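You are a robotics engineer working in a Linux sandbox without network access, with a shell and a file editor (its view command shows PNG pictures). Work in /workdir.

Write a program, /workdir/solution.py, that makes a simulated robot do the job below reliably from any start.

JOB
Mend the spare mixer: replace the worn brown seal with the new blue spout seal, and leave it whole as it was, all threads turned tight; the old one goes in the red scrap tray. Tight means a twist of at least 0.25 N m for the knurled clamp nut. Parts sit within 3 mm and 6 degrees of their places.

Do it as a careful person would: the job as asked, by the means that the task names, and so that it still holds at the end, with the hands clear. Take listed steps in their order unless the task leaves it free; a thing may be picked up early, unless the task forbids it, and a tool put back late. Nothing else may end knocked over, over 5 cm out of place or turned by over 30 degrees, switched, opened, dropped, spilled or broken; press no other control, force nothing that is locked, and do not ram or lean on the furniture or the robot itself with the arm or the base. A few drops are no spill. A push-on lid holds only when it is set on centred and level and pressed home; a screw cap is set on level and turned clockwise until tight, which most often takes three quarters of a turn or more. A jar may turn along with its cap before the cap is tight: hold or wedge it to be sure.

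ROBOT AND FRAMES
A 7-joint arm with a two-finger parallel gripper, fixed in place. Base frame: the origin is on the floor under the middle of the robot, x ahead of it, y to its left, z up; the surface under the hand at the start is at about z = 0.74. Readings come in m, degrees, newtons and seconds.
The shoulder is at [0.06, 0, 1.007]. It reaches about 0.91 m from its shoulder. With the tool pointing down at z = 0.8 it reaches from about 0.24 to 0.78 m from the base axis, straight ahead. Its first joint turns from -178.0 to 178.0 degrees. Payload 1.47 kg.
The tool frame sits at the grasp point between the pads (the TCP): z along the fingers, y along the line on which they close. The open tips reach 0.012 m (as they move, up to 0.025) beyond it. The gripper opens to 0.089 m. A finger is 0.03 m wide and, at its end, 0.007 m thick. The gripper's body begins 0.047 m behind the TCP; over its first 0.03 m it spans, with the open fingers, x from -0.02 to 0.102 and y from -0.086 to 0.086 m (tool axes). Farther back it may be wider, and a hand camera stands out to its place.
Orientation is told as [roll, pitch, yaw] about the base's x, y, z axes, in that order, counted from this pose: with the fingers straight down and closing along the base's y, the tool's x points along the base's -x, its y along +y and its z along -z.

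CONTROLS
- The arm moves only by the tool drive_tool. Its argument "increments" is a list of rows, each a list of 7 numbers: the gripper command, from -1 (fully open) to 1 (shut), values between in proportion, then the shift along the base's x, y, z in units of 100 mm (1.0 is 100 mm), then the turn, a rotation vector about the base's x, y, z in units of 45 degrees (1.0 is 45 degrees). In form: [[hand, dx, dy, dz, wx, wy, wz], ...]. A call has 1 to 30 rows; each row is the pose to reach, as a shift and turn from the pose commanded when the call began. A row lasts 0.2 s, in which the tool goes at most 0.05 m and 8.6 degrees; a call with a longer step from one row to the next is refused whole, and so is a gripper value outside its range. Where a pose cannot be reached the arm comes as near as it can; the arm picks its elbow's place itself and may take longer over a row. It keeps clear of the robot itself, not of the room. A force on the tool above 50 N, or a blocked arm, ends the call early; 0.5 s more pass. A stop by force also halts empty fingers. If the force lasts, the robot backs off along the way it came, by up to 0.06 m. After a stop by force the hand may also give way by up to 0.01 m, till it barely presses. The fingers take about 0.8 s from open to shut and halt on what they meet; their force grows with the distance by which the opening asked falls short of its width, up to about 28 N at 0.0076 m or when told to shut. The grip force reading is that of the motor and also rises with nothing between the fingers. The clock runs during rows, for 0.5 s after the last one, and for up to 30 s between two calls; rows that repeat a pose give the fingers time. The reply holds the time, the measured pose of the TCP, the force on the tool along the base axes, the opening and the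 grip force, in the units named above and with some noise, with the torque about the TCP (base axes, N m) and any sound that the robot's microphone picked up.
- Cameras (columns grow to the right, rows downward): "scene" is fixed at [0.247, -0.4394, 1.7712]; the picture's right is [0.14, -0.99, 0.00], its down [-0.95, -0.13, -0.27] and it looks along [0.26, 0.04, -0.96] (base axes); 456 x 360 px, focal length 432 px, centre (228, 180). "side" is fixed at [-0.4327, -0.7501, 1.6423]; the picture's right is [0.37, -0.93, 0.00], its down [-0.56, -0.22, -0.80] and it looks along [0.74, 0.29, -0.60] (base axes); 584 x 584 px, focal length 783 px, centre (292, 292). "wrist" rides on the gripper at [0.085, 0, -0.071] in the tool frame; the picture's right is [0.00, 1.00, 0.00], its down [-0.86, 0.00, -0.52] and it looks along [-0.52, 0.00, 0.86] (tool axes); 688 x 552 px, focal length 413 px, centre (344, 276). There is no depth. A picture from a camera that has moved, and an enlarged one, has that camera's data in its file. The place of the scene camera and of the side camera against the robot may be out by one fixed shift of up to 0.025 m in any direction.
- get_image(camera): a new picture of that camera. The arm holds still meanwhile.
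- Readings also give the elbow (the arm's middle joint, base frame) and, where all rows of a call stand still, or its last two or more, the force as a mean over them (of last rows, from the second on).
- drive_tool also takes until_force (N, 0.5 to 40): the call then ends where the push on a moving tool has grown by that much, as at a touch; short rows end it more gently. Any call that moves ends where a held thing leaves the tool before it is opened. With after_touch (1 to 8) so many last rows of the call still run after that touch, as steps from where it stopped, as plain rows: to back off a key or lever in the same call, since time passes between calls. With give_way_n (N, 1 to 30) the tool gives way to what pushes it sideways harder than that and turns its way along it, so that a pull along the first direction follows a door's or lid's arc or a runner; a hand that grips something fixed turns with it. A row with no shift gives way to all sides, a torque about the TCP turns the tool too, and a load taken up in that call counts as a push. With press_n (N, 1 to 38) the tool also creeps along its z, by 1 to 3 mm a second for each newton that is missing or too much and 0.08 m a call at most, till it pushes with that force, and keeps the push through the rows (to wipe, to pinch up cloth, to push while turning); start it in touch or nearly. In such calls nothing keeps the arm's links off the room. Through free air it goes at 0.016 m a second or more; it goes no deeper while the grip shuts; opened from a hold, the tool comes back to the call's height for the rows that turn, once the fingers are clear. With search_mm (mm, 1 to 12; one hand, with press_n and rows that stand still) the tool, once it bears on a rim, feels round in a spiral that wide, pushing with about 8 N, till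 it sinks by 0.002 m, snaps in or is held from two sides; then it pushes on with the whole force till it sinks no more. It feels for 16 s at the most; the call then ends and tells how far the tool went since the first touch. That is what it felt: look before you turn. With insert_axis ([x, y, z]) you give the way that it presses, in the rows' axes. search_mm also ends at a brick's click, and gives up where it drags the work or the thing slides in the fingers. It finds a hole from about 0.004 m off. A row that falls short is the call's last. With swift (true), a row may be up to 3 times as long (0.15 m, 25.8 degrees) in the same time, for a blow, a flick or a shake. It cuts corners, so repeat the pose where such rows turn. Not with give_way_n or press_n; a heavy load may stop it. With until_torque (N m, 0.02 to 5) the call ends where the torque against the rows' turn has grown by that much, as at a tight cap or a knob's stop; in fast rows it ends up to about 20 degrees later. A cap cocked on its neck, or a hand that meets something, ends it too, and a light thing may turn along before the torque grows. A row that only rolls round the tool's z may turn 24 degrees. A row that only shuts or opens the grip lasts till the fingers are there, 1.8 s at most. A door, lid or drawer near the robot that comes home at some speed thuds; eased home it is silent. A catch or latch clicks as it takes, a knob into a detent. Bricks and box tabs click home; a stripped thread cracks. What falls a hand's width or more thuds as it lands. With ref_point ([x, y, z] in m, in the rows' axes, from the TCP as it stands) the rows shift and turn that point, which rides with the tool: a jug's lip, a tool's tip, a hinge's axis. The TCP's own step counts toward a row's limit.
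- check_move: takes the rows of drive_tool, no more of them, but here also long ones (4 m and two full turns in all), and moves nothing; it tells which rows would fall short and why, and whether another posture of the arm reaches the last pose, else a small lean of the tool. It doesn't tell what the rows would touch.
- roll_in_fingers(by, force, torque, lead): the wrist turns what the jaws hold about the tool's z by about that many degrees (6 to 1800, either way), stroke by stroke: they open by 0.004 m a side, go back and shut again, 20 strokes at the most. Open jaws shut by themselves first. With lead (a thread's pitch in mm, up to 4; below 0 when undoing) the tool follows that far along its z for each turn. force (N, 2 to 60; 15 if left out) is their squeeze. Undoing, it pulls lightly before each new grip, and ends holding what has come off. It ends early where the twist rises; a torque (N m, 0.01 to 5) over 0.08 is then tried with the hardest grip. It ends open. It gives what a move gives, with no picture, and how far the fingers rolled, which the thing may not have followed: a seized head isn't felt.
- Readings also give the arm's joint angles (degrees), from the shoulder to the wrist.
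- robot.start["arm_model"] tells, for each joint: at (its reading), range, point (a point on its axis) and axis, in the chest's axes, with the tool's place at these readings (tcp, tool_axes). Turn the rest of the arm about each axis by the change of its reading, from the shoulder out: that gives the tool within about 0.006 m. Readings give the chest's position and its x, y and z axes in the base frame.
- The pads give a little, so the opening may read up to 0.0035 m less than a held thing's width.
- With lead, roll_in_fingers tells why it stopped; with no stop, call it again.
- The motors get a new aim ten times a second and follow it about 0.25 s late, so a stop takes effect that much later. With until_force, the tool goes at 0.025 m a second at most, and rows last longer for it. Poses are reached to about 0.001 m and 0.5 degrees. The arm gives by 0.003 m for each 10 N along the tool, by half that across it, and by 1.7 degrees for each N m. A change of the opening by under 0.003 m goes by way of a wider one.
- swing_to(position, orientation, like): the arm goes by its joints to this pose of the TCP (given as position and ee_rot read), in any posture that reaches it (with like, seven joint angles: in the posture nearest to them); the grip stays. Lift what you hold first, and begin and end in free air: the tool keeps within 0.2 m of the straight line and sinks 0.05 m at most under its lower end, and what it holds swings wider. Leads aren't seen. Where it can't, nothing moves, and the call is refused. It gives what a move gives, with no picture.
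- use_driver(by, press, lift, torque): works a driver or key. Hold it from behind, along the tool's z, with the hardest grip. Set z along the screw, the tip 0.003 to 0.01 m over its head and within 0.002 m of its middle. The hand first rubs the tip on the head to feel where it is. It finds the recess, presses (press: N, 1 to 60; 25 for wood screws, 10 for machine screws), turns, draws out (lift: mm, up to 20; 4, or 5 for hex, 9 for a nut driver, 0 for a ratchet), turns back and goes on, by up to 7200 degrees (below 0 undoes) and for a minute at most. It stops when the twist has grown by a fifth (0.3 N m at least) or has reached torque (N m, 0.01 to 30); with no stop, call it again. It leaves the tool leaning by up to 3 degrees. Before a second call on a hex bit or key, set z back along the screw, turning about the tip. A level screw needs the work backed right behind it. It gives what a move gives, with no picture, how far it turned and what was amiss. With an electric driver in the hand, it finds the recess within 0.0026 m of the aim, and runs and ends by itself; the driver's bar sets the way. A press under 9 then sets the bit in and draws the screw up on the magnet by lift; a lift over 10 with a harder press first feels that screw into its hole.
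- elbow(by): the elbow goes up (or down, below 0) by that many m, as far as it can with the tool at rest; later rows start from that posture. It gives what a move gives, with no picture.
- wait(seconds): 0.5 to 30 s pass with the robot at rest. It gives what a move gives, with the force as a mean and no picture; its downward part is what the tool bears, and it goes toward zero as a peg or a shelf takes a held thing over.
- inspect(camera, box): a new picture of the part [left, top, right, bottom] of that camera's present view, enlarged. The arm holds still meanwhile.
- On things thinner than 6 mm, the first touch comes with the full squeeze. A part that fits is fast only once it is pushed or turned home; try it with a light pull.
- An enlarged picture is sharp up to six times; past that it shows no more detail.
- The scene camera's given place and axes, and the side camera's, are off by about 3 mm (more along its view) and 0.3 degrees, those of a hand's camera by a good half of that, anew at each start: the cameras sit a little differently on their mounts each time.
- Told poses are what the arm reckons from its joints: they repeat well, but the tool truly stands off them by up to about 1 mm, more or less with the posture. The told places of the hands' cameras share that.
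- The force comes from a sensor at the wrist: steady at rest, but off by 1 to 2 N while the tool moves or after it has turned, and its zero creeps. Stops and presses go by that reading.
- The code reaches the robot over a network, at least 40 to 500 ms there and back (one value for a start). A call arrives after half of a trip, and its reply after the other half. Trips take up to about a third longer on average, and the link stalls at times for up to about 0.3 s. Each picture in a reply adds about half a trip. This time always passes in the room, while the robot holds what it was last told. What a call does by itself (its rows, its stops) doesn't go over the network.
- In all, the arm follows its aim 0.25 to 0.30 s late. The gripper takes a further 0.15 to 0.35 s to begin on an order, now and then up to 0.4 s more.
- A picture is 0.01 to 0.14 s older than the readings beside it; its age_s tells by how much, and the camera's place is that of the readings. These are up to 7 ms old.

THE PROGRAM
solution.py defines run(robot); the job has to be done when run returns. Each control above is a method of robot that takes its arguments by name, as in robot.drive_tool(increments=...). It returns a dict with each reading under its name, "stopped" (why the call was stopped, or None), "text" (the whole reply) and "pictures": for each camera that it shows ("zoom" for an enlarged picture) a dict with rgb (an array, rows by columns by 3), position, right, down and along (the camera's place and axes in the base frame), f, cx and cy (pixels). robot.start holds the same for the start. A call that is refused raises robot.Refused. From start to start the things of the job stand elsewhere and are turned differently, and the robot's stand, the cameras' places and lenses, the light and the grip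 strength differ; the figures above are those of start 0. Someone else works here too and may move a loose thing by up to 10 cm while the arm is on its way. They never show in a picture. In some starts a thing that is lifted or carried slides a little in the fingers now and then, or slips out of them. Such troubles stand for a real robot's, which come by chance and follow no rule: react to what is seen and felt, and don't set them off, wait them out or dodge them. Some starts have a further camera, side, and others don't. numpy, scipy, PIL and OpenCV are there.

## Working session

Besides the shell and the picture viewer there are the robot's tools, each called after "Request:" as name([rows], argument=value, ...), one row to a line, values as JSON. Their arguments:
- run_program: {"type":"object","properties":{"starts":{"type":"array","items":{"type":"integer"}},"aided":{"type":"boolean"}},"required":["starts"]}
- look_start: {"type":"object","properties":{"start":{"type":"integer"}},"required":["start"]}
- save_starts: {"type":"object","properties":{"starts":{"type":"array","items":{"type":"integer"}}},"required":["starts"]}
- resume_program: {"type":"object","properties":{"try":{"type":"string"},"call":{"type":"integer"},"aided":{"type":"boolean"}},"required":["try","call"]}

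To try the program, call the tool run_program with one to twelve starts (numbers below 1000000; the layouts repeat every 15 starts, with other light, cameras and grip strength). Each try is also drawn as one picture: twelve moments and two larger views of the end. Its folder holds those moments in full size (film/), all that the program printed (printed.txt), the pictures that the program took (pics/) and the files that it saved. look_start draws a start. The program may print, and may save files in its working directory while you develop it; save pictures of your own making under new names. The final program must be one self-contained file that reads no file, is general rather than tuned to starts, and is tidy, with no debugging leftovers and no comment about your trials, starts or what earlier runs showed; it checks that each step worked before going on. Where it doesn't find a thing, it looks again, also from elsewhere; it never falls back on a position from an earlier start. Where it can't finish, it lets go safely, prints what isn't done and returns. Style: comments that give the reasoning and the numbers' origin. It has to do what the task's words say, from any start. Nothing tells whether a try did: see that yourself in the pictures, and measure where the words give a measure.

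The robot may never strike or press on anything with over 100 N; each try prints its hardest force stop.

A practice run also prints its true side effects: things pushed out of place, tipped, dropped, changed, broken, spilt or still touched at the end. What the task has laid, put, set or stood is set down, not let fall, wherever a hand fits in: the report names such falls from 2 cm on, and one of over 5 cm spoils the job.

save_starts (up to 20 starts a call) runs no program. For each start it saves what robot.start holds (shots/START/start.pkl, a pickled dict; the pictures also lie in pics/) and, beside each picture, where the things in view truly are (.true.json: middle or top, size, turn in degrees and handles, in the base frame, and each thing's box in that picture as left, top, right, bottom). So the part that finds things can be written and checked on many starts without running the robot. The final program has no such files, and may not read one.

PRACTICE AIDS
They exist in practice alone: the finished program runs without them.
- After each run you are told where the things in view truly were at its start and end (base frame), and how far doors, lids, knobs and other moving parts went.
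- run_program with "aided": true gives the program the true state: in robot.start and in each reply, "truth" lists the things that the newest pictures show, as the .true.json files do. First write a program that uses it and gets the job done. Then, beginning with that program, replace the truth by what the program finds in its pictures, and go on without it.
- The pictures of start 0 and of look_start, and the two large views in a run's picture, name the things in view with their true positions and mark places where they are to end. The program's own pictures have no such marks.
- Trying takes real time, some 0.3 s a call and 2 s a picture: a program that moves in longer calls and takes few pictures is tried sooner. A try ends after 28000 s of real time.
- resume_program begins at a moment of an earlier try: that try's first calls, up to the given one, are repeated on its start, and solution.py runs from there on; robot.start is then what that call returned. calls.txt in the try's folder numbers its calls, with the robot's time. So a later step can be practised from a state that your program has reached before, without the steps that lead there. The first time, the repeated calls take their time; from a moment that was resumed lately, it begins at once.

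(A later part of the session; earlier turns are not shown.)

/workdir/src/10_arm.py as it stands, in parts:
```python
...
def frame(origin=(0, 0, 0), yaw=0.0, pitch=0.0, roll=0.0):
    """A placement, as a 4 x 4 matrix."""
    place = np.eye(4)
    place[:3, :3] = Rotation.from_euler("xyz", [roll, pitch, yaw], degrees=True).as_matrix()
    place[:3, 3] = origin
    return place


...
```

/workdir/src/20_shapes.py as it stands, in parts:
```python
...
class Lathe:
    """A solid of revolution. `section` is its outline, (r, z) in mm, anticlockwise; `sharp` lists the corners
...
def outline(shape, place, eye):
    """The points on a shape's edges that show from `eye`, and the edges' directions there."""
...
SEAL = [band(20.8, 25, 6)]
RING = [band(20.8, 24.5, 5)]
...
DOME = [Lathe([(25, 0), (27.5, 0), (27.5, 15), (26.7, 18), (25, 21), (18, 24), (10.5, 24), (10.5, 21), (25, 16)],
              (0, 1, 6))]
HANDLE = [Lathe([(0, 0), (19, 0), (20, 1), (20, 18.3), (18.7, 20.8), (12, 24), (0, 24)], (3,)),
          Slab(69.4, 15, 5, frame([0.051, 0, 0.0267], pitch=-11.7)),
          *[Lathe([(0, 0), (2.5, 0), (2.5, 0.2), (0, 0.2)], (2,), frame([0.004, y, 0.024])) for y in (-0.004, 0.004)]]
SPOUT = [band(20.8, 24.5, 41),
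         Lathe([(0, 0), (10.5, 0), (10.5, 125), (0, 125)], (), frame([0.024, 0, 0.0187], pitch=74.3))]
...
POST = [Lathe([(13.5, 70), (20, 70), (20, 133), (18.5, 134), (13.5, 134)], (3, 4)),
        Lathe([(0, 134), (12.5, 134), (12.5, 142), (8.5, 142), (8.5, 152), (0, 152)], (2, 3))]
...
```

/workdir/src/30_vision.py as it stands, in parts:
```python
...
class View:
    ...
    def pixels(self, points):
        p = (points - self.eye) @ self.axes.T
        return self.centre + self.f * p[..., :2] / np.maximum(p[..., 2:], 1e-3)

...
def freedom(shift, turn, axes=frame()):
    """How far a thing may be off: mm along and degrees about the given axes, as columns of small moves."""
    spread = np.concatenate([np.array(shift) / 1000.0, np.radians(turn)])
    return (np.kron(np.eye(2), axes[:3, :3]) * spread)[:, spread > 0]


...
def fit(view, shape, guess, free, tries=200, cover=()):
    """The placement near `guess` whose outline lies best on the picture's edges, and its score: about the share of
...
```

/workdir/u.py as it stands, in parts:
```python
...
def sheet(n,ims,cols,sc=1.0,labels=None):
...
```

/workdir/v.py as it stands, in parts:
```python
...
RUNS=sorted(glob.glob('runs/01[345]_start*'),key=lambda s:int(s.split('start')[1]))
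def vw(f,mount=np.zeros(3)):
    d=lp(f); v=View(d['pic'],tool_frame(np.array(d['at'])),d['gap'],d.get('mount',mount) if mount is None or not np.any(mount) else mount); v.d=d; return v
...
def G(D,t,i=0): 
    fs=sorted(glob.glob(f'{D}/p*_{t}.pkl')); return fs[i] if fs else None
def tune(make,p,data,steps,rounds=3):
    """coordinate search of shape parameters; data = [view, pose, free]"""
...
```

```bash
        """Measure how the held part sits in the fingers; it may have slid and tipped between the pads."""
        part = self.held
        self.check_grip(part)
        guess = tool_frame(self.arm.at) @ self.in_hand
        view = self.look(carried(guess, UP * part.height / 2), 0.042)
        place, score = fit(view, part.shape, guess, freedom([3, 1, 5], [2, 8, 2 * (not part.round)], view.tool), 300)
        if score < SEEN:
            raise Trouble("it could not be made out in the fingers")
        self.in_hand = np.linalg.inv(view.tool) @ place
        return view

    # ------------------------------------------------------------ picking up and setting down

    def check_grip(self, part):
        if abs(self.arm.gap - part.width) > 0.004:             # the pads give by up to 3.5 mm
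            raise Trouble("it is not in the fingers")

    def facing(self, part, place, tool, heading=None):
        """The tool's pose, given in the part's frame, for a part at `place`. A round part may be turned, which
        brings the camera to `heading`; by default to the side that is used at the mixer."""
        q = pose_of(place @ tool)
        if not part.round:
            return q
        if heading is None:
            heading = outward(place[:3, 3]) if part.lean else self.heading
        return pose_of(place @ frame(yaw=heading + 180.0 - q[5]) @ tool)

    def carrying(self, place):
        """The tool's pose that brings the held part to a place."""
        return self.facing(self.held, place, np.linalg.inv(self.in_hand))

    def choose_grip(self, part, view):
        """The hold with the most room for the fingers, by what is known to lie round it and what the view shows."""
        usual = self.facing(part, part.place, part.hold)
        if part.round:
            goals = [self.facing(part, part.place, part.hold, usual[5] - 180 + turn) for turn in range(0, 360, 15)]
        else:
            goals = [usual, pose_of(part.place @ part.hold @ frame(yaw=180))]
        gap, points = part.width + PLAY, self.around(part)
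        x, y = np.mgrid[-0.016:0.017:0.002, gap / 2:gap / 2 + 0.011:0.002]
        if part.lean:
            x = x / 4 - 0.012
        feet = np.dstack([np.tile(x, 2), np.hstack([y, -y]), np.tile(0 * x + tip(gap), 2)])

        def cost(q):
            room = min(hand_room(tool_frame(shifted(q, UP * z)), gap, points) for z in (0, 0.04, 0.08))
            return (3 * view.busy(carried(tool_frame(q), feet)).mean() + 1000 * max(0.005 - room, 0)
                    + abs(wrap(q[5] - usual[5])) / 180 + max(abs(wrap(q[5] - 180 - outward(q))) - 140, 0) / 10)

        for goal in sorted(goals, key=cost)[:8]:
            if self.arm.reaches(raised_to(goal, self.arm.aim[2]), goal):
                return goal
        raise Trouble("it lies out of reach")

    def reach_for(self, part, goal, floor=False):
        """Bring the open fingers down round the part. With `floor`, feel for what it lies on."""
        arm, gap = self.arm, part.width + PLAY
        lengthen = (tip(part.width) - tip(gap)) * -tool_frame(goal)[2, 2]      # the tips go on down as they close
        arm.set_gap(gap)
        self.go(shifted(goal, UP * max(part.height + 0.008, (STEM_TOP + 0.008 - part.seat) * part.mounted)))
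        if arm.feel(UP * (goal[2] - (lengthen + 0.002) * floor - arm.aim[2]), 4.0):
            if arm.at[2] > goal[2] + 0.004:
                raise Trouble("the fingers met something on the way down")
            goal = raised_to(goal, max(goal[2], arm.at[2] + lengthen - 0.0005))
        arm.move(goal, rest=1)

    def close_on(self, part):
        self.arm.grip(part.width - SQUEEZE)
        self.check_grip(part)
        self.held, self.in_hand = part, np.linalg.inv(part.hold)

    def lift(self, by):
        self.arm.move(shifted(self.arm.aim, UP * by), step=0.005)
        self.check_grip(self.held)

    def pick(self, part):
        if part.mounted:
            self.reach_for(part, self.facing(part, part.place, part.hold))
            if part is self.nut:
                self.unscrew()
            self.close_on(part)
            rise = TABLE + STEM_TOP + 0.012 - part.place[2, 3]
        else:
            self.reach_for(part, self.choose_grip(part, self.find(part)), floor=True)
            self.close_on(part)
            rise = 0.02
        part.mounted = False
        self.lift(rise)

    def let_go(self, rise):
        part, self.held = self.held, None
        part.place = tool_frame(self.arm.at) @ self.in_hand
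        self.arm.grip(part.width + PLAY - 0.004)
        self.arm.move(shifted(self.arm.aim, UP * rise), step=0.015)

    def set_down(self, place):
        self.go(shifted(self.carrying(place), UP * 0.075))
        self.look_in_hand()
        goal = self.carrying(place)
        self.arm.move(shifted(goal, UP * 0.065), rest=1)
        self.arm.feel(-UP * 0.075, 3.0)
        if self.arm.at[2] > goal[2] + 0.008:
            self.elbow_room[apart(self.spots, place[:3, 3]) < 0.05] = 0
            raise Trouble("something was in the way under it")
        self.let_go(0.04)

    def park(self, part):
        """Lay the part on the bare bench as it sat on the mixer: with room all round, else as near as may be."""
        others = cKDTree(self.around(part)[::7, :2])
        room = np.minimum(self.elbow_room, others.query(self.spots[..., :2])[0] - 0.015)
        length = int(np.ptp(part.body[:, 0]) / 0.004) - 9      # rows of the map under a lever or a tube
        room = np.min([np.roll(room, -i, 0) for i in range(length)], 0)
        merit = np.minimum(room, 0.065) - 0.03 * apart(self.spots, self.mixer.place[:3, 3])
        merit[(stretch(self.spots) < 0.33) | (stretch(self.spots) > 0.62) | (room < 0.035)] = -1
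        if merit.max() == -1:
            raise Trouble("there is no room for it on the bench")
        spot = self.spots.reshape(-1, 3)[np.argmax(merit)]
        self.set_down(frame(spot, self.heading + 180) @ part.rests[0])

    def scrap(self, part):
        self.find(self.tray)
        self.set_down(frame(at_height(self.tray.place[:3, 3], TABLE + 0.004)))

    # ------------------------------------------------------------ the nut

    def stroke(self, by, **stops):
        """Take a new grip on the nut and turn it, following the thread; True if stopped. A stroke of up to
        270 degrees, half to either side of the last joint's middle, keeps off that joint's stops."""
        arm = self.arm
        arm.grip(self.nut.width + 0.010)
        arm.aim = unwound(arm.aim)
        arm.spin(outward(arm.aim) + 180 - by / 2 - arm.aim[5], 23)
        arm.grip(self.nut.width - SQUEEZE)
        self.check_grip(self.nut)
        return arm.spin(by, 15, PITCH * by / 360, **stops)

    def unscrew(self):
        """Half a turn more than the thread has, then a light pull to see that the nut is free."""
        strokes = round((TABLE + self.nut.seat + PITCH * (THREAD_TURNS + 0.5) - self.nut.place[2, 3]) / PITCH / 0.75)
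        for done in range(1, 13):
            self.stroke(270)
            self.nut.place = frame(UP * PITCH * 0.75) @ self.nut.place
            if done >= strokes and not self.arm.feel(UP * 0.006, 8.0):
                return
        raise Trouble("it does not come off its thread")

    def screw_home(self):
        """Long strokes till just short of the seat; the last part with the twist watched."""
        arm = self.arm
        self.held, self.nut.mounted, self.nut.place = None, True, self.on_axis(self.nut.seat)
        arm.grip(self.nut.width + 0.010)
        arm.move(self.facing(self.nut, self.on_axis(self.nut.seat + PITCH * THREAD_TURNS), self.nut.hold))
        any(self.stroke(-270, until_torque=0.2) for _ in range(5))
        tight = any("torque asked" in arm.roll(by=400, torque=twist, lead=1000 * PITCH)
                    for twist in (TWIST, TWIST, TWIST, 0.33, 0.33))
        arm.move(shifted(arm.aim, UP * 0.05))
        if not tight:
            raise Trouble("it did not get tight")

    # ------------------------------------------------------------ putting parts on

    def put_on(self, part):
        """Lower the held part over the stem and the post, upright and on the axis, till it is at its seat."""
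        arm = self.arm
        height = part.seat + PITCH * THREAD_TURNS * (part is self.nut)
        above = STEM_TOP + 0.012 - height
        push = 12.0 if part in (self.dome, self.handle) else 5.0               # these two snap on at about 5 N
        seat = self.on_axis(height)
        self.go(shifted(self.carrying(seat), UP * (above + 0.012)))
        for dx, dy in [(0, 0), (0, 0), (1, 0), (-1, 0), (0, 1), (0, -1)]:
            view = self.look_in_hand()
            if part.lean:                          # the arm's error changes with its posture: see the post anew
                post, score = fit(view, POST, self.mixer.place, freedom([1.5, 1.5, 1], [0, 0, 0]))
                if score > SEEN:
                    seat = frame(at_height(post[:3, 3], TABLE + height))
            goal = shifted(self.carrying(seat), [0.001 * dx, 0.001 * dy, 0])
            arm.move(shifted(goal, UP * above), rest=2)
            arm.feel(-UP * (above + 0.001 * push), push)
            if arm.at[2] < goal[2] + 0.003:
                break
            arm.move(raised_to(arm.aim, goal[2] + above + 0.005), step=0.005, rest=2)
        else:
            raise Trouble("it does not go down to its seat")
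        if part is self.nut:
            self.screw_home()
        else:
            self.let_go(above)
        part.mounted, part.place = True, self.on_axis(part.seat)
        self.check_seat(part)

    def check_seat(self, part):
        self.over_mixer(0.22)
        view = self.look()
        cover = [s for t in (self.mixer, *self.parts) if t is not part and (t is self.mixer or t.mounted)
                 for s in placed(t.shape, t.place)]
        return fit(view, part.shape, self.on_axis(part.seat), freedom([1, 1, 3], [2, 2, 3 * (not part.round)]),
                   cover=cover)

    def sight_post(self):
        """With the post bare, fix its axis from the posture in which the parts go back on."""
        self.over_mixer(0.195)
        view = self.look(self.on_axis(POST_TOP)[:3, 3], 0.035)
        post, score = fit(view, POST, self.mixer.place, freedom([1.5, 1.5, 1], [0, 0, 0]))
        if score < SEEN:
            raise Trouble("the post with its cartridge could not be made out")
        self.set_mixer(frame(at_height(post[:3, 3], TABLE), self.heading + 180))

    # ------------------------------------------------------------ the whole

    def transfer(self, part, put):
        """Pick the part up and put it somewhere; when a step fails, find the part again and start over."""
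        for _ in range(5):
            try:
                if not self.held:
                    self.pick(part)
                return put(part)
            except Trouble as trouble:
                print(f"{part.name}: {trouble}")
                self.recover(part)
        raise Trouble(f"the {part.name} could not be moved")

    def recover(self, part):
        arm = self.arm
        arm.drive([arm.aim] * 3)
        if self.held and abs(arm.gap - part.width) > 0.004:
            self.held, part.place = None, frame(at_height(arm.at, TABLE))
        if not self.held:
            arm.grip(part.width + PLAY)
        arm.move(raised_to(arm.aim, max(arm.aim[2], TABLE + 0.22)), step=0.01)

    def run(self):
        self.find_mixer()
        self.find(self.new, closely=False)
        self.find(self.tray, closely=False)
        self.survey_bench()
        for part in self.parts[:5]:
            self.transfer(part, self.park)
        self.sight_post()
        self.transfer(self.old, self.scrap)
        for part in [self.new] + self.parts[4::-1]:
            self.transfer(part, self.put_on)


def run(robot):
    try:
        Job(robot).run()
    except Trouble as trouble:
        print(f"not done: {trouble}")
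E
cat > src/devrun.py <<'E'
_run=run
def run(robot):
    import functools, traceback, builtins
    robot=Spy(robot); G=globals(); J=[]
    NM={'handle':('mixer handle',[0.033,0,0.017]),'dome cover':('dome cover',[0,0,0.012]),'clamp nut':('knurled clamp nut',[0,0,0.0117]),'slide ring':('slide ring',[0,0,0.0025]),'spout':('swivel spout',[0.070,0,0.0315]),'brown seal':('worn brown seal',[0,0,0.003]),'blue seal':('blue spout seal',[0,0,0.003]),'scrap tray':('red scrap tray',[0,0,0.011])}
    r1=lambda x:'['+' '.join('%.1f'%v for v in x)+']'
    def err(th,place):
        n,c=NM[th.name]; t=robot.T.get(n)
        if place is None: return 'None true %s'%(t and (t['centre'],t['tilt']),)
        s='at %s tilt %.1f yaw %.1f'%(np.round(place[:3,3],4).tolist(),tilt(place),bearing(place[:,0])+90)
        if t: s+=' ERR %s truetilt %s yaw %s'%(r1((carried(place,c)-t['centre'])*1000),t['tilt'],t['yaw'])
        return s
    G['print']=lambda *a:(robot.say('PRINT',*a),builtins.print(*a))
    f0=G['fit']; sc=[0]
    def f(*a,**k):
        r=f0(*a,**k); sc.append(r[1]); return r
    G['fit']=f
    def hook(name,after=None):
        if not hasattr(Job,name): return
        m=getattr(Job,name)
        def w(s,*a,**k):
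            old=robot.tag; th=next((x for x in a if isinstance(x,Thing)),s.held)
            if name not in('search',): robot.tag=name.replace('_','')+('-'+th.name.split()[0] if th else '')
            if name=='transfer': robot.say('=====',th.name,a[1].__name__)
            n=len(sc); robot.extra=lambda:dict(mount=s.mount,white=s.white,mixer=s.mixer.place,in_hand=s.in_hand,held=s.held and s.held.name,places={p.name:(p.place,p.mounted) for p in s.parts})
            try: r=m(s,*a,**k)
            except Trouble: robot.say('  !',name,'scores',np.round(sorted(sc[n:])[::-1][:3],2)); raise
            finally: robot.tag=old
            if after: robot.say(name.upper(),th.name if th else '',after(s,th,r),'sc %.2f'%max(sc[n:]+[0]))
            return r
        setattr(Job,name,w)
    def inh(s,th,r):
        D=th.hold@s.in_hand; d=s.in_hand[:3,3]-np.linalg.inv(th.hold)[:3,3]
        return 'd %s tip %s '%(r1(d*1000),r1(np.degrees(D[:2,2])))+err(th,tool_frame(s.arm.at)@s.in_hand).split('] ',1)[1]
    mix=lambda s,th,r:'%s %s H %.1f mount %s'%(r,np.round(s.mixer.place[:2,3],4),s.heading,r1(s.mount*1000))
    hook('find_mixer');hook('survey_mixer',mix);hook('sight_post',mix);hook('survey_bench');hook('find');hook('transfer')
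    hook('search',lambda s,th,r:err(th,r));hook('look_in_hand',inh);hook('check_seat',lambda s,th,r:err(th,r[0]) if r else '')
    hook('see_on_mixer',lambda s,th,r:err(th,r))
    if 'devsetup' in G: G['devsetup'](robot)
    t=_time.process_time()
    try: _run(robot)
    except Exception: robot.say('CRASH',traceback.format_exc()); raise
    robot.say('END cpu',round(_time.process_time()-t))
E
python3 - <<'E'
s=open('src/dev.py').read()
s=s.replace("s.T={}\n","s.T={}; s.extra=dict\n").replace("T=dict(s.T))","T=dict(s.T),**s.extra())")
s=s.replace("'<lambda>')]","'<lambda>','w','move','transfer')]")
open('src/dev.py','w').write(s)
E
cat > mk.sh <<'E'
cat src/[0-9]*.py src/dev.py src/devrun.py "$@" > solution.py && python3 -c "
import solution; solution.mixer_parts()" && python3 -m pyflakes solution.py 2>/dev/null | head
E
sh mk.sh
```

```text
(no output)
```

Request:
run_program(starts=[2,3], aided=true)

```text
start 2: the program ran to its end; ended at 995 s after 344 calls; force stops 0; side effects: none; picture: runs/019_start2/film.png
truly, at the start (base frame, m): blue spout seal middle [0.636, 0.338, 0.759], turned -121.0 degrees; swivel spout middle [0.67, 0.05, 0.847], turned 0.0 degrees; slide ring middle [0.67, 0.12, 0.86], turned 0.0 degrees; knurled clamp nut middle [0.67, 0.12, 0.874], turned 0.0 degrees; dome cover middle [0.67, 0.12, 0.88], turned 0.0 degrees; mixer handle middle [0.67, 0.087, 0.911], turned 0.0 degrees; worn brown seal middle [0.67, 0.12, 0.813], turned 0.0 degrees; mixer scrap top [0.765, -0.145, 0.744], turned -90.0 degrees
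truly, at the end (base frame, m): blue spout seal middle [0.67, 0.12, 0.813], turned -133.0 degrees; swivel spout middle [0.67, 0.05, 0.848], turned 0.0 degrees; slide ring middle [0.67, 0.121, 0.86], turned -2.0 degrees; mixer cartridge middle [0.67, 0.12, 0.876], turned -4.0 degrees; knurled clamp nut middle [0.67, 0.12, 0.874], turned -71.0 degrees; dome cover middle [0.67, 0.12, 0.88], turned 0.0 degrees; mixer handle middle [0.67, 0.087, 0.911], turned 0.0 degrees; worn brown seal middle [0.766, -0.145, 0.747], turned -22.0 degrees; mixer scrap top [0.766, -0.145, 0.744], turned -90.0 degrees; mixer parts board middle [0.731, 0.337, 0.762], turned -121.0 degrees; red scrap tray middle [0.766, -0.145, 0.751], turned -90.0 degrees; mixer leaflet middle [1.063, 0.042, 0.873], turned -90.0 degrees
blue seal: it does not go down to its seat
blue seal: it does not go down to its seat
blue seal: it does not go down to its seat

start 3: the program ran to its end; ended at 16 s after 4 calls; force stops 0; side effects: none; picture: runs/019_start3/film.png
truly, at the start (base frame, m): blue spout seal middle [0.345, 0.595, 0.759], turned -11.0 degrees; swivel spout middle [0.509, 0.438, 0.847], turned 45.0 degrees; slide ring middle [0.46, 0.488, 0.86], turned 45.0 degrees; knurled clamp nut middle [0.46, 0.488, 0.874], turned 45.0 degrees; dome cover middle [0.46, 0.488, 0.88], turned 45.0 degrees; mixer handle middle [0.483, 0.465, 0.911], turned 45.0 degrees; worn brown seal middle [0.46, 0.488, 0.813], turned 45.0 degrees; mixer scrap top [0.714, 0.368, 0.744], turned -45.0 degrees
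truly, at the end (base frame, m): blue spout seal middle [0.345, 0.595, 0.759], turned -11.0 degrees; swivel spout middle [0.509, 0.438, 0.847], turned 45.0 degrees; slide ring middle [0.46, 0.488, 0.86], turned 45.0 degrees; dome cover middle [0.46, 0.488, 0.88], turned 45.0 degrees; mixer handle middle [0.483, 0.465, 0.911], turned 45.0 degrees; worn brown seal middle [0.46, 0.488, 0.813], turned 45.0 degrees; mixer scrap top [0.714, 0.368, 0.744], turned -45.0 degrees; mixer leaflet middle [0.7, 0.71, 0.873], turned -42.0 degrees; mixer parts board middle [0.315, 0.685, 0.762], turned -11.0 degrees
not done: a pose was out of reach
```

```bash
cd /workdir; grep "^    " runs/019_start3/log.txt | cut -c5-200
```

```text
  ! survey_mixer scores []
  ! find_mixer scores [0.61 0.4  0.26]
PRINT not done: a pose was out of reach
END cpu 7
```

```bash
cd /workdir && cut -c1-330 runs/019_start3/log.txt | head -4;  grep "^    " runs/019_start2/log.txt | cut -c5-200 | awk '!/LOOK_IN_HAND blue/ || n++<5'; grep -A12 -m1 "LOOK_IN_HAND blue" runs/019_start2/log.txt | grep -v "^    \|inspect" | cut -c1-200
```

```text
1 swing<find_mixer t3.2 [0.4752,0.4103,1.1051] [-0.1,30.9,-135.6] F[-0.7,0.4,0.2] M[0.03,0.0,-0.06] g0.0887/0.0 J3=3.0 
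2 go<look_down<find_mixer t4.8 [0.4752,0.4102,1.1051] [0.0,31.0,-135.4] F[-0.52,0.34,0.28] M[0.05,0.04,-0.04] g0.0887/0.1 J3=3.0 
3 get_image findmixer
4 go<over_mixer<survey_mixer t16.1 [0.4613,0.4827,1.1034] [-0.4,1.0,137.6] F[-0.9,0.1,0.1] M[0.06,-0.04,-0.06] g0.0887/0.0 J3=2.2 ['out of reach,approached as far as the arm can: row 18 (row 18: the arm is stretched; short by 0.004 m and 3.0 degrees)']
SURVEY_MIXER  True [0.6703 0.1212] H 90.0 mount [-0.1 -0.3 1.2] sc 0.72
SEARCH blue seal at [0.6368, 0.3395, 0.7557] tilt 0.0 yaw 90.0 ERR [0.8 1.5 -0.3] truetilt 0 yaw -121.0 sc 0.89
SEARCH scrap tray None true ([0.765, -0.145, 0.751], 0) sc 0.00
SEARCH scrap tray None true ([0.765, -0.145, 0.751], 0) sc 0.00
SEARCH scrap tray at [0.7658, -0.1444, 0.739] tilt 0.0 yaw 90.0 ERR [0.8 0.6 -1.0] truetilt 0 yaw -90.0 sc 0.71
===== handle park
LOOK_IN_HAND handle d [0.8 -0.2 -1.1] tip [1.3 -0.1] tilt 1.2 yaw -0.6 ERR [-0.6 1.6 0.4] truetilt 0 yaw 0.0 sc 0.69
===== dome cover park
LOOK_IN_HAND dome cover d [0.4 -0.5 -0.5] tip [-1.5 -0.4] tilt 1.5 yaw -0.0 ERR [-0.0 1.6 1.1] truetilt 0 yaw 0.0 sc 0.64
===== clamp nut park
LOOK_IN_HAND clamp nut d [1.4 -0.4 -0.5] tip [-0.0 0.2] tilt 0.1 yaw 0.1 ERR [0.1 0.7 0.6] truetilt 0 yaw 123.0 sc 0.70
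===== slide ring park
LOOK_IN_HAND slide ring d [0.1 -0.2 -2.7] tip [1.6 -0.4] tilt 1.6 yaw 0.1 ERR [-0.2 2.1 1.4] truetilt 2 yaw 0.0 sc 0.62
===== spout park
LOOK_IN_HAND spout d [1.5 -0.4 -1.6] tip [1.6 -0.3] tilt 11.6 yaw 0.1 ERR [-0.4 1.8 0.5] truetilt 12 yaw 0.0 sc 0.51
SIGHT_POST  None [0.6702 0.1218] H 90.0 mount [-0.1 -0.3 1.2] sc 0.61
===== brown seal scrap
SEARCH scrap tray at [0.7666, -0.1446, 0.741] tilt 0.0 yaw 90.1 ERR [1.6 0.4 1.0] truetilt 0 yaw -90.0 sc 0.80
LOOK_IN_HAND brown seal d [0.6 -0.0 0.2] tip [6.1 -0.6] tilt 5.9 yaw 257.8 ERR [1.4 0.6 1.4] truetilt 7 yaw -23.0 sc 0.76
===== blue seal put_on
SEARCH blue seal at [0.6365, 0.3396, 0.7569] tilt 0.0 yaw 90.0 ERR [0.5 1.6 0.9] truetilt 0 yaw -121.0 sc 0.77
LOOK_IN_HAND blue seal d [0.8 -0.1 -0.6] tip [-1.5 -0.9] tilt 1.7 yaw -79.4 ERR [1.3 1.3 0.8] truetilt 2 yaw -140.0 sc 0.64
LOOK_IN_HAND blue seal d [0.8 -0.5 -0.4] tip [2.7 -1.9] tilt 4.4 yaw -79.8 ERR [0.8 1.6 0.8] truetilt 6 yaw -139.0 sc 0.67
LOOK_IN_HAND blue seal d [1.1 -1.1 -0.7] tip [2.3 -2.0] tilt 0.6 yaw -79.2 ERR [0.9 1.0 1.5] truetilt 2 yaw -138.0 sc 0.69
LOOK_IN_HAND blue seal d [0.4 -0.4 -0.7] tip [-1.4 -2.5] tilt 3.9 yaw -79.5 ERR [1.0 0.8 0.8] truetilt 3 yaw -138.0 sc 0.62
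LOOK_IN_HAND blue seal d [0.5 -0.2 -0.8] tip [-6.5 -2.8] tilt 5.3 yaw -78.8 ERR [0.9 0.7 1.0] truetilt 6 yaw -136.0 sc 0.65
PRINT blue seal: it does not go down to its seat
PRINT blue seal: it does not go down to its seat
PRINT blue seal: it does not go down to its seat
CHECK_SEAT blue seal at [0.6707, 0.1214, 0.8105] tilt 0.4 yaw 0.0 ERR [0.7 1.4 0.5] truetilt 0 yaw -132.0 sc 0.50
===== spout put_on
SEARCH spout at [0.4471, 0.3064, 0.7443] tilt 10.0 yaw 0.4 ERR [0.6 1.0 -0.9] truetilt 10 yaw 0.0 sc 0.54
LOOK_IN_HAND spout d [0.4 -0.8 -0.2] tip [-0.4 1.4] tilt 1.4 yaw -0.3 ERR [-0.5 1.0 0.5] truetilt 2 yaw 0.0 sc 0.50
CHECK_SEAT spout at [0.6705, 0.1224, 0.816] tilt 3.1 yaw 0.7 ERR [0.8 0.8 -2.2] truetilt 2 yaw 1.0 sc 0.63
===== slide ring put_on
SEARCH slide ring at [0.455, 0.0735, 0.7403] tilt 0.0 yaw 90.0 ERR [1.0 0.5 0.8] truetilt 0 yaw 0.0 sc 0.87
LOOK_IN_HAND slide ring d [0.0 -0.4 -0.5] tip [-2.0 -0.3] tilt 1.9 yaw -0.1 ERR [-0.1 0.5 0.7] truetilt 0 yaw 0.0 sc 0.59
CHECK_SEAT slide ring at [0.671, 0.1223, 0.8583] tilt 0.5 yaw 0.0 ERR [1.0 1.3 0.8] truetilt 2 yaw 0.0 sc 0.66
===== clamp nut put_on
SEARCH clamp nut at [0.5834, -0.0386, 0.7401] tilt 0.0 yaw 90.0 ERR [1.4 0.4 0.8] truetilt 0 yaw 123.0 sc 0.81
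LOOK_IN_HAND clamp nut d [1.7 -0.3 0.7] tip [0.1 -0.2] tilt 0.1 yaw -0.2 ERR [0.2 0.7 -0.4] truetilt 0 yaw -12.0 sc 0.69
CHECK_SEAT clamp nut at [0.6696, 0.1216, 0.8614] tilt 0.7 yaw 0.0 ERR [-0.3 1.5 -0.9] truetilt 0 yaw -71.0 sc 0.77
===== dome cover put_on
SEARCH dome cover at [0.5554, 0.2342, 0.7398] tilt 0.0 yaw 90.0 ERR [0.4 0.2 -0.2] truetilt 0 yaw 0.0 sc 0.72
LOOK_IN_HAND dome cover d [0.3 -0.4 -0.1] tip [-1.4 -0.3] tilt 1.5 yaw 0.2 ERR [-0.0 1.0 -0.3] truetilt 0 yaw 0.0 sc 0.62
CHECK_SEAT dome cover at [0.6703, 0.1211, 0.8669] tilt 0.1 yaw 0.0 ERR [0.3 1.1 -1.1] truetilt 0 yaw 0.0 sc 0.67
===== handle put_on
SEARCH handle at [0.543, 0.1213, 0.7401] tilt 0.0 yaw 0.6 ERR [0.4 -0.7 0.1] truetilt 0 yaw 1.0 sc 0.59
LOOK_IN_HAND handle d [1.4 -0.3 -0.2] tip [0.8 -0.5] tilt 1.0 yaw 0.3 ERR [0.5 1.3 -0.9] truetilt 0 yaw 0.0 sc 0.65
LOOK_IN_HAND handle d [1.6 -0.4 -0.3] tip [0.5 -0.2] tilt 0.6 yaw 0.2 ERR [0.2 0.9 -1.5] truetilt 2 yaw 0.0 sc 0.64
LOOK_IN_HAND handle d [1.7 -0.4 -0.2] tip [0.3 -0.2] tilt 0.3 yaw 0.2 ERR [-0.2 0.9 -1.2] truetilt 1 yaw 0.0 sc 0.65
LOOK_IN_HAND handle d [1.3 -0.3 -0.4] tip [0.3 -0.1] tilt 0.1 yaw 0.2 ERR [-0.3 1.4 -1.4] truetilt 1 yaw 0.0 sc 0.66
CHECK_SEAT handle at [0.6699, 0.1214, 0.8932] tilt 0.4 yaw 0.1 ERR [-0.1 1.3 -1.0] truetilt 0 yaw 0.0 sc 0.68
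END cpu 29
125 put_on t337.2 [0.6649,0.1196,0.9426] [-1.3,46.4,-168.7] F[-0.24,0.14,-0.17] M[0.0,-0.05,-0.02] g0.0492/28.2 J3=10.5 
126 feel<put_on t344.1 [0.6652,0.1195,0.8538] [-1.3,46.4,-168.7] F[0.1,-0.1,0.1] M[0.01,0.04,0.02] g0.0492/27.9 J3=8.3 
127 feel<put_on t346.6 [0.6654,0.1194,0.8361] [-1.2,46.5,-168.7] F[0.3,-0.3,0.4] M[0.06,-0.02,0.04] g0.0492/27.7 J3=11.0 ['stopped in row 9: touch']
128 put_on t352.4 [0.6649,0.1195,0.9475] [-1.0,46.5,-168.6] F[0.0,-0.02,-0.35] M[0.02,-0.03,0.0] g0.0492/27.7 J3=9.9 
130 put_on t354.6 [0.6661,0.1187,0.9431] [-2.8,42.5,-169.1] F[-0.07,0.03,-0.45] M[0.0,-0.02,-0.01] g0.0492/27.3 J3=15.6 
131 feel<put_on t361.4 [0.667,0.1187,0.854] [-2.3,42.3,-168.7] F[0.1,0.0,0.1] M[0.02,0.02,0.03] g0.0492/28.2 J3=13.3 
132 feel<put_on t364.1 [0.6668,0.1191,0.8362] [-2.4,42.3,-168.7] F[0.1,0.1,0.4] M[0.06,0.0,0.04] g0.0492/27.4 J3=13.2 ['stopped in row 9: touch']
133 put_on t369.9 [0.6666,0.1182,0.9482] [-2.2,42.3,-168.7] F[0.07,-0.03,-0.15] M[0.01,0.0,0.01] g0.0492/27.3 J3=13.6 
```

```bash
cd /workdir && sed -n '/===== spout put_on/,$p' runs/019_start2/log.txt | grep -E "feel|roll|stroke" | grep -v "grip<" | sed 's/ J3=[-0-9.]*//' | cut -c1-230; python3 -c "
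from v import *
D='runs/019_start2'
ims=[]
for t,sh,i in [('sightpost',POST,0),('lookinhand-blue',SEAL,0),('lookinhand-slide',RING,1),('lookinhand-spout',SPOUT,1),('lookinhand-dome',DOME,1),('lookinhand-handle',HANDLE,1)]:
    v=vw(G(D,t,i)); T=v.tool@v.d['in_hand'] if t!='sightpost' else v.d['mixer']
    T,s=fit(v,sh,T,freedom([2,1,2],[2,4,0] if t!='sightpost' else [0,0,0],v.tool))
    im=np.clip(v.rgb*1.25,0,255).astype(np.uint8); p=outline(sh,T,v.eye)[0]
    for q in v.pixels(p): cv2.circle(im,tuple(np.rint(q*16).astype(int).tolist()),12,(255,0,255),-1,cv2.LINE_AA,4)
    ims.append(im[:,70:620])
sheet('a.png',ims,3)
"
```

```text
233 feel<reach_for<pick t676.4 [0.4475,0.252,0.7724] [-0.2,9.9,-89.6] F[-0.3,0.1,-0.1] M[-0.01,-0.03,-0.01] g0.0372/0.0 
240 feel<put_on t694.9 [0.6708,0.0731,0.8704] [1.4,0.2,-89.4] F[-0.2,-0.3,-2.4] M[0.1,-0.01,0.01] g0.0209/23.7 
241 feel<put_on t697.1 [0.6709,0.073,0.8554] [1.4,0.2,-89.4] F[0.0,-0.3,-1.9] M[0.07,-0.01,0.0] g0.0209/23.4 ['stopped in row 7: touch']
250 feel<reach_for<pick t720.0 [0.4556,0.0738,0.7608] [-0.1,0.0,-90.0] F[-0.8,0.1,1.4] M[-0.05,-0.05,-0.01] g0.0648/0.1 ['stopped in row 7: touch']
257 feel<put_on t736.3 [0.6711,0.1209,0.8821] [-0.3,2.1,-90.0] F[-0.1,0.0,0.5] M[0.02,-0.01,0.0] g0.0487/22.6 ['stopped in row 23: touch']
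266 feel<reach_for<pick t760.0 [0.5836,-0.0385,0.7614] [-0.1,0.0,45.1] F[-0.1,0.0,0.1] M[-0.01,-0.01,0.0] g0.0641/0.0 
274 feel<put_on t781.9 [0.6704,0.1195,0.8952] [-0.2,0.0,-90.2] F[0.1,0.0,0.3] M[-0.01,0.03,0.0] g0.0473/27.0 ['stopped in row 20: touch']
278 spin<stroke<screw_home t787.6 [0.6699,0.1215,0.8951] [-0.2,0.0,-33.3] F[0.0,0.2,0.0] M[-0.02,0.01,0.01] g0.0576/0.0 
280 spin<stroke<screw_home t794.4 [0.6697,0.1192,0.8939] [-0.2,0.1,56.1] F[-1.5,-4.3,-0.1] M[-0.11,0.01,0.02] g0.048/24.1 
282 spin<stroke<screw_home t800.3 [0.6702,0.1226,0.8938] [-0.3,0.0,-33.6] F[-0.2,0.1,0.0] M[-0.01,-0.03,0.0] g0.0583/0.0 
284 spin<stroke<screw_home t806.9 [0.6699,0.1199,0.8927] [-0.3,0.2,55.9] F[-0.5,-5.2,0.0] M[0.01,0.11,0.04] g0.048/24.8 
286 spin<stroke<screw_home t812.8 [0.6696,0.1218,0.8925] [-0.2,0.0,-33.3] F[0.0,0.0,0.1] M[-0.01,0.0,0.0] g0.0583/0.0 
288 spin<stroke<screw_home t819.3 [0.6699,0.1195,0.8918] [-0.1,0.1,56.0] F[-1.4,-4.8,-0.1] M[-0.16,0.05,0.04] g0.048/22.6 
290 spin<stroke<screw_home t825.4 [0.6697,0.1218,0.892] [-0.1,-0.1,-33.5] F[0.0,0.1,-0.1] M[-0.02,0.01,0.0] g0.0576/0.1 
292 spin<stroke<screw_home t832.0 [0.6698,0.1192,0.8909] [-0.2,0.3,56.0] F[-1.3,-4.9,-0.1] M[0.12,0.27,0.03] g0.048/25.1 
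294 spin<stroke<screw_home t837.5 [0.6703,0.1223,0.8908] [0.0,0.1,-33.5] F[-0.1,0.4,0.1] M[-0.06,0.0,0.0] g0.0583/0.0 
296 spin<stroke<screw_home t844.1 [0.6699,0.1196,0.8894] [-0.1,0.1,56.0] F[-1.3,-4.9,0.0] M[-0.1,-0.05,0.05] g0.048/23.1 
297 roll<screw_home<put_on t898.6 [0.6701,0.1191,0.891] [0.0,-0.4,-105.4] F[0.05,-0.35,-0.19] M[0.06,0.0,-0.01] g0.0715/0.0 ['fingers rolled: 361.0','strokes: 6','stopped: the twist at the wrist rose to the torque asked for']
305 feel<reach_for<pick t917.4 [0.5553,0.2337,0.7589] [-0.2,-0.1,-90.1] F[-0.1,0.3,0.2] M[-0.04,-0.02,0.01] g0.0708/0.0 
312 feel<put_on t933.1 [0.6704,0.1201,0.8927] [-0.2,1.2,-89.8] F[-0.5,-0.4,0.4] M[-0.04,-0.06,0.0] g0.0547/22.6 ['heard: snap','stopped in row 22: touch']
321 feel<reach_for<pick t954.7 [0.5428,0.1212,0.7625] [-0.2,0.0,-89.1] F[-0.2,0.0,-0.3] M[-0.01,-0.03,-0.01] g0.0559/0.0 
328 feel<put_on t967.6 [0.6705,0.1207,0.9309] [-0.7,-0.9,-89.7] F[-0.6,-0.2,-1.2] M[-0.03,0.02,0.0] g0.0401/23.2 ['stopped in row 9: touch']
332 feel<put_on t974.7 [0.6704,0.1203,0.931] [-0.1,-0.5,-89.7] F[-0.6,-0.1,-1.0] M[0.03,0.04,0.0] g0.0401/23.3 ['stopped in row 10: touch']
336 feel<put_on t981.7 [0.671,0.1203,0.9326] [-0.1,-0.5,-89.7] F[-1.4,-0.2,0.1] M[0.04,0.06,0.0] g0.0401/23.0 ['stopped in row 9: touch']
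340 feel<put_on t989.4 [0.6701,0.1204,0.92] [0.1,-0.4,-89.7] F[-0.5,-0.2,1.0] M[0.02,-0.06,-0.01] g0.0401/23.7 ['heard: snap','stopped in row 13: touch']
```

View /workdir/pics/a.png

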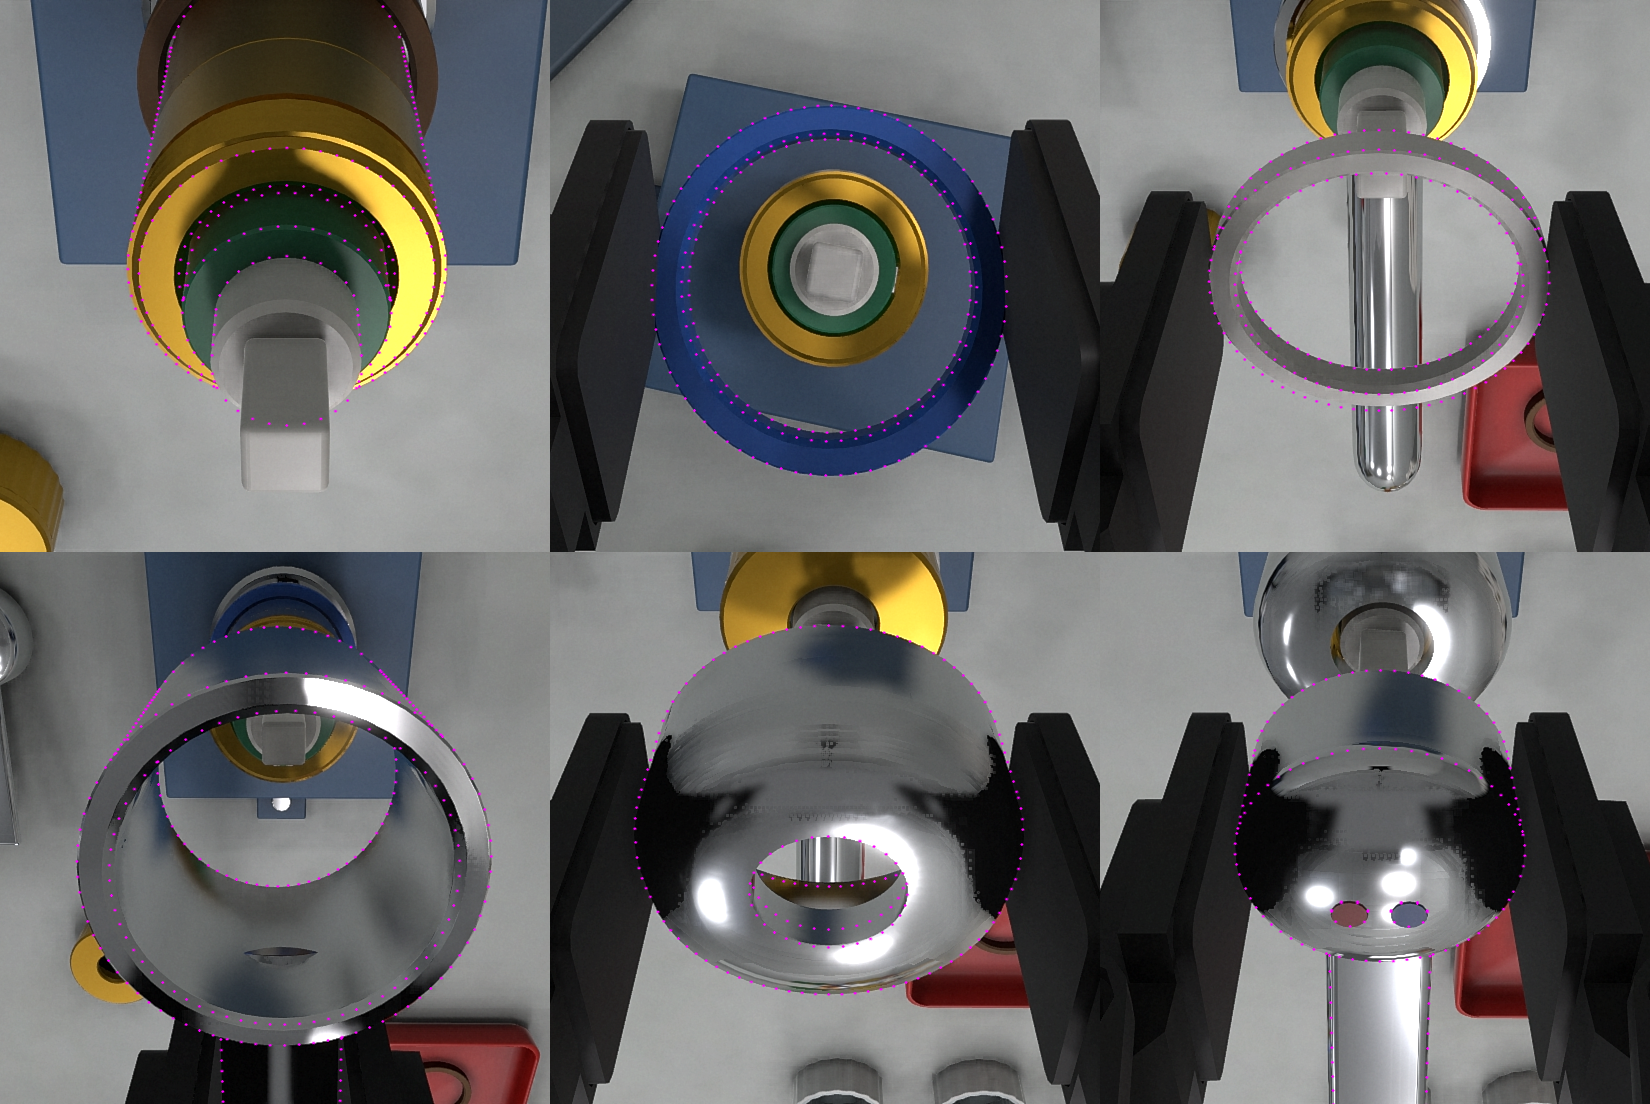

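```bash
cd /workdir && cat > t_tune.py <<'E'
from v import *
import sys
NEW=sorted(d for d in glob.glob('runs/0*') if int(d[5:8])>=19)
def zoomed(tag,n=14):
    fs=[f for D in NEW for f in sorted(glob.glob(f'{D}/p*_{tag}.pkl'))[:3]]; out=[]
    for f in fs[::max(1,len(fs)//n)]:
        v=vw(f)
        if tag=='sightpost': out.append([v,v.d['mixer'],freedom([2,2,2],[0,0,0])])
        else: out.append([v,v.tool@v.d['in_hand'],freedom([2,1,3],[2,5,1*('handle' in tag or 'spout' in tag)],v.tool)])
    return out
def old(k,dz,dx=0):
    return [[v,v.tool@frame([dx,0,dz],pitch=180),freedom([3,2,3],[2,3,0],v.tool)] for D in RUNS[:12:3] for v in [vw(G(D,'held_'+k)),vw(G(D,'low_'+k))]]
def ring(R,H):
    return lambda ri,cr,cz,co,h:[Lathe([(ri+cr,0),(R-co,0),(R,co),(R,h-co),(R-co,h),(ri+cr,h),(ri,h-cz),(ri,cz)],(4,5))]
w=sys.argv[1].split(',')
if 'ring' in w: tune(ring(24.5,5),[20.6,0.7,0.7,0.3,5],zoomed('lookinhand-slide')*2+old('ring',0.0238),[0.2,0.25,0.25,0.12,0.2],4)
if 'seal' in w: tune(ring(25,6),[20.6,0.7,0.7,0.3,6],zoomed('lookinhand-blue')+zoomed('lookinhand-brown'),[0.2,0.25,0.25,0.12,0],4)
if 'spout' in w: tune(ring(24.5,41),[20.6,0.7,0.7,0.3,41],zoomed('lookinhand-spout')*2+old('spout',0.039,0.048),[0.2,0.25,0.25,0.12,0.3],4)
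if 'nut' in w: tune(lambda rb,cb,ct,h,rh,ch,d:[Lathe([(20.5,0),(rb-cb,0),(rb,cb),(24,h-ct),(24-ct,h),(rh+ch,h),(rh,h-ch),(rh,h-d),(20.5,h-d)],(4,5))],[24,0.3,0.8,23.5,9.2,0.5,9],zoomed('lookinhand-clamp')*2+old('nut',0.027),[0.1,0.12,0.2,0,0.2,0.2,0.8],4)
if 'dome' in w: tune(lambda cb,z1,r2,r3,r4,rh,zh,d:[Lathe([(25,0),(27.5-cb,0),(27.5,cb),(27.5,z1),(r2,18),(r3,21),(r4,24),(rh,zh),(rh,zh-d),(25,zh-d)],(7,))],[0.3,15,26.7,25,18,10.5,24,6],zoomed('lookinhand-dome')*2+old('dome',0.025),[0.12,0.8,0.25,0.3,0.8,0.2,0.2,0.6],4)
if 'post' in w:
    data=zoomed('sightpost')*2+[[v,v.d['mixer'],freedom([2,2,2],[0,0,0])] for v,_,_ in zoomed('lookinhand-blue')]
    for t in('ztop_old','zside_ring'): v=vw(G(RUNS[-1],t)); data.append([v,frame([0.67,0.07,0.74]),freedom([2,2,2],[0,0,0])])
    tune(lambda ri,rt,zt,r2,z2,rg,zg,rw,zw,cw:[Lathe([(ri,70),(20,70),(20,z2-0.7),(r2,z2),(rt,zt),(ri,zt)],(3,4,5)),Lathe([(0,120),(rg,120),(rg,zg),(rw,zg),(rw,zw-cw),(rw-cw,zw),(0,zw)],(2,3,5))],[14,18.3,134,19.2,133,12.5,142,8.5,152,0.8],data,[0.2,0.2,0,0.2,0.25,0.15,0.3,0.1,0.3,0.15],4)
E
python3 t_tune.py ring,seal,spout | awk 'NR%5<2' > a.txt & python3 t_tune.py nut,dome,post | awk 'NR%5<2'; wait; cat a.txt
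```

```text
start 0.6542187897976524
[23.85, 0.82, 1.04, 23.5, 9.2, 0.5, 11.73] 0.723
start 0.5939477603338118
[-0.17, 16.76, 26.85, 25.6, 14.52, 10.58, 24.32, 6.47] 0.689
start 0.6888179445451784
[14.0, 18.35, 134.0, 19.37, 132.91, 12.5, 141.58, 8.52, 152.06, 1.07] 0.765
start 0.6973339957756588
[20.6, 0.79, 0.75, 0.23, 5.0] 0.706
start 0.6281048947221346
[20.6, 0.95, 1.25, 0.03, 6.0] 0.811
start 0.5750976671237159
[20.73, 0.85, 0.14, 0.27, 40.82] 0.674
```

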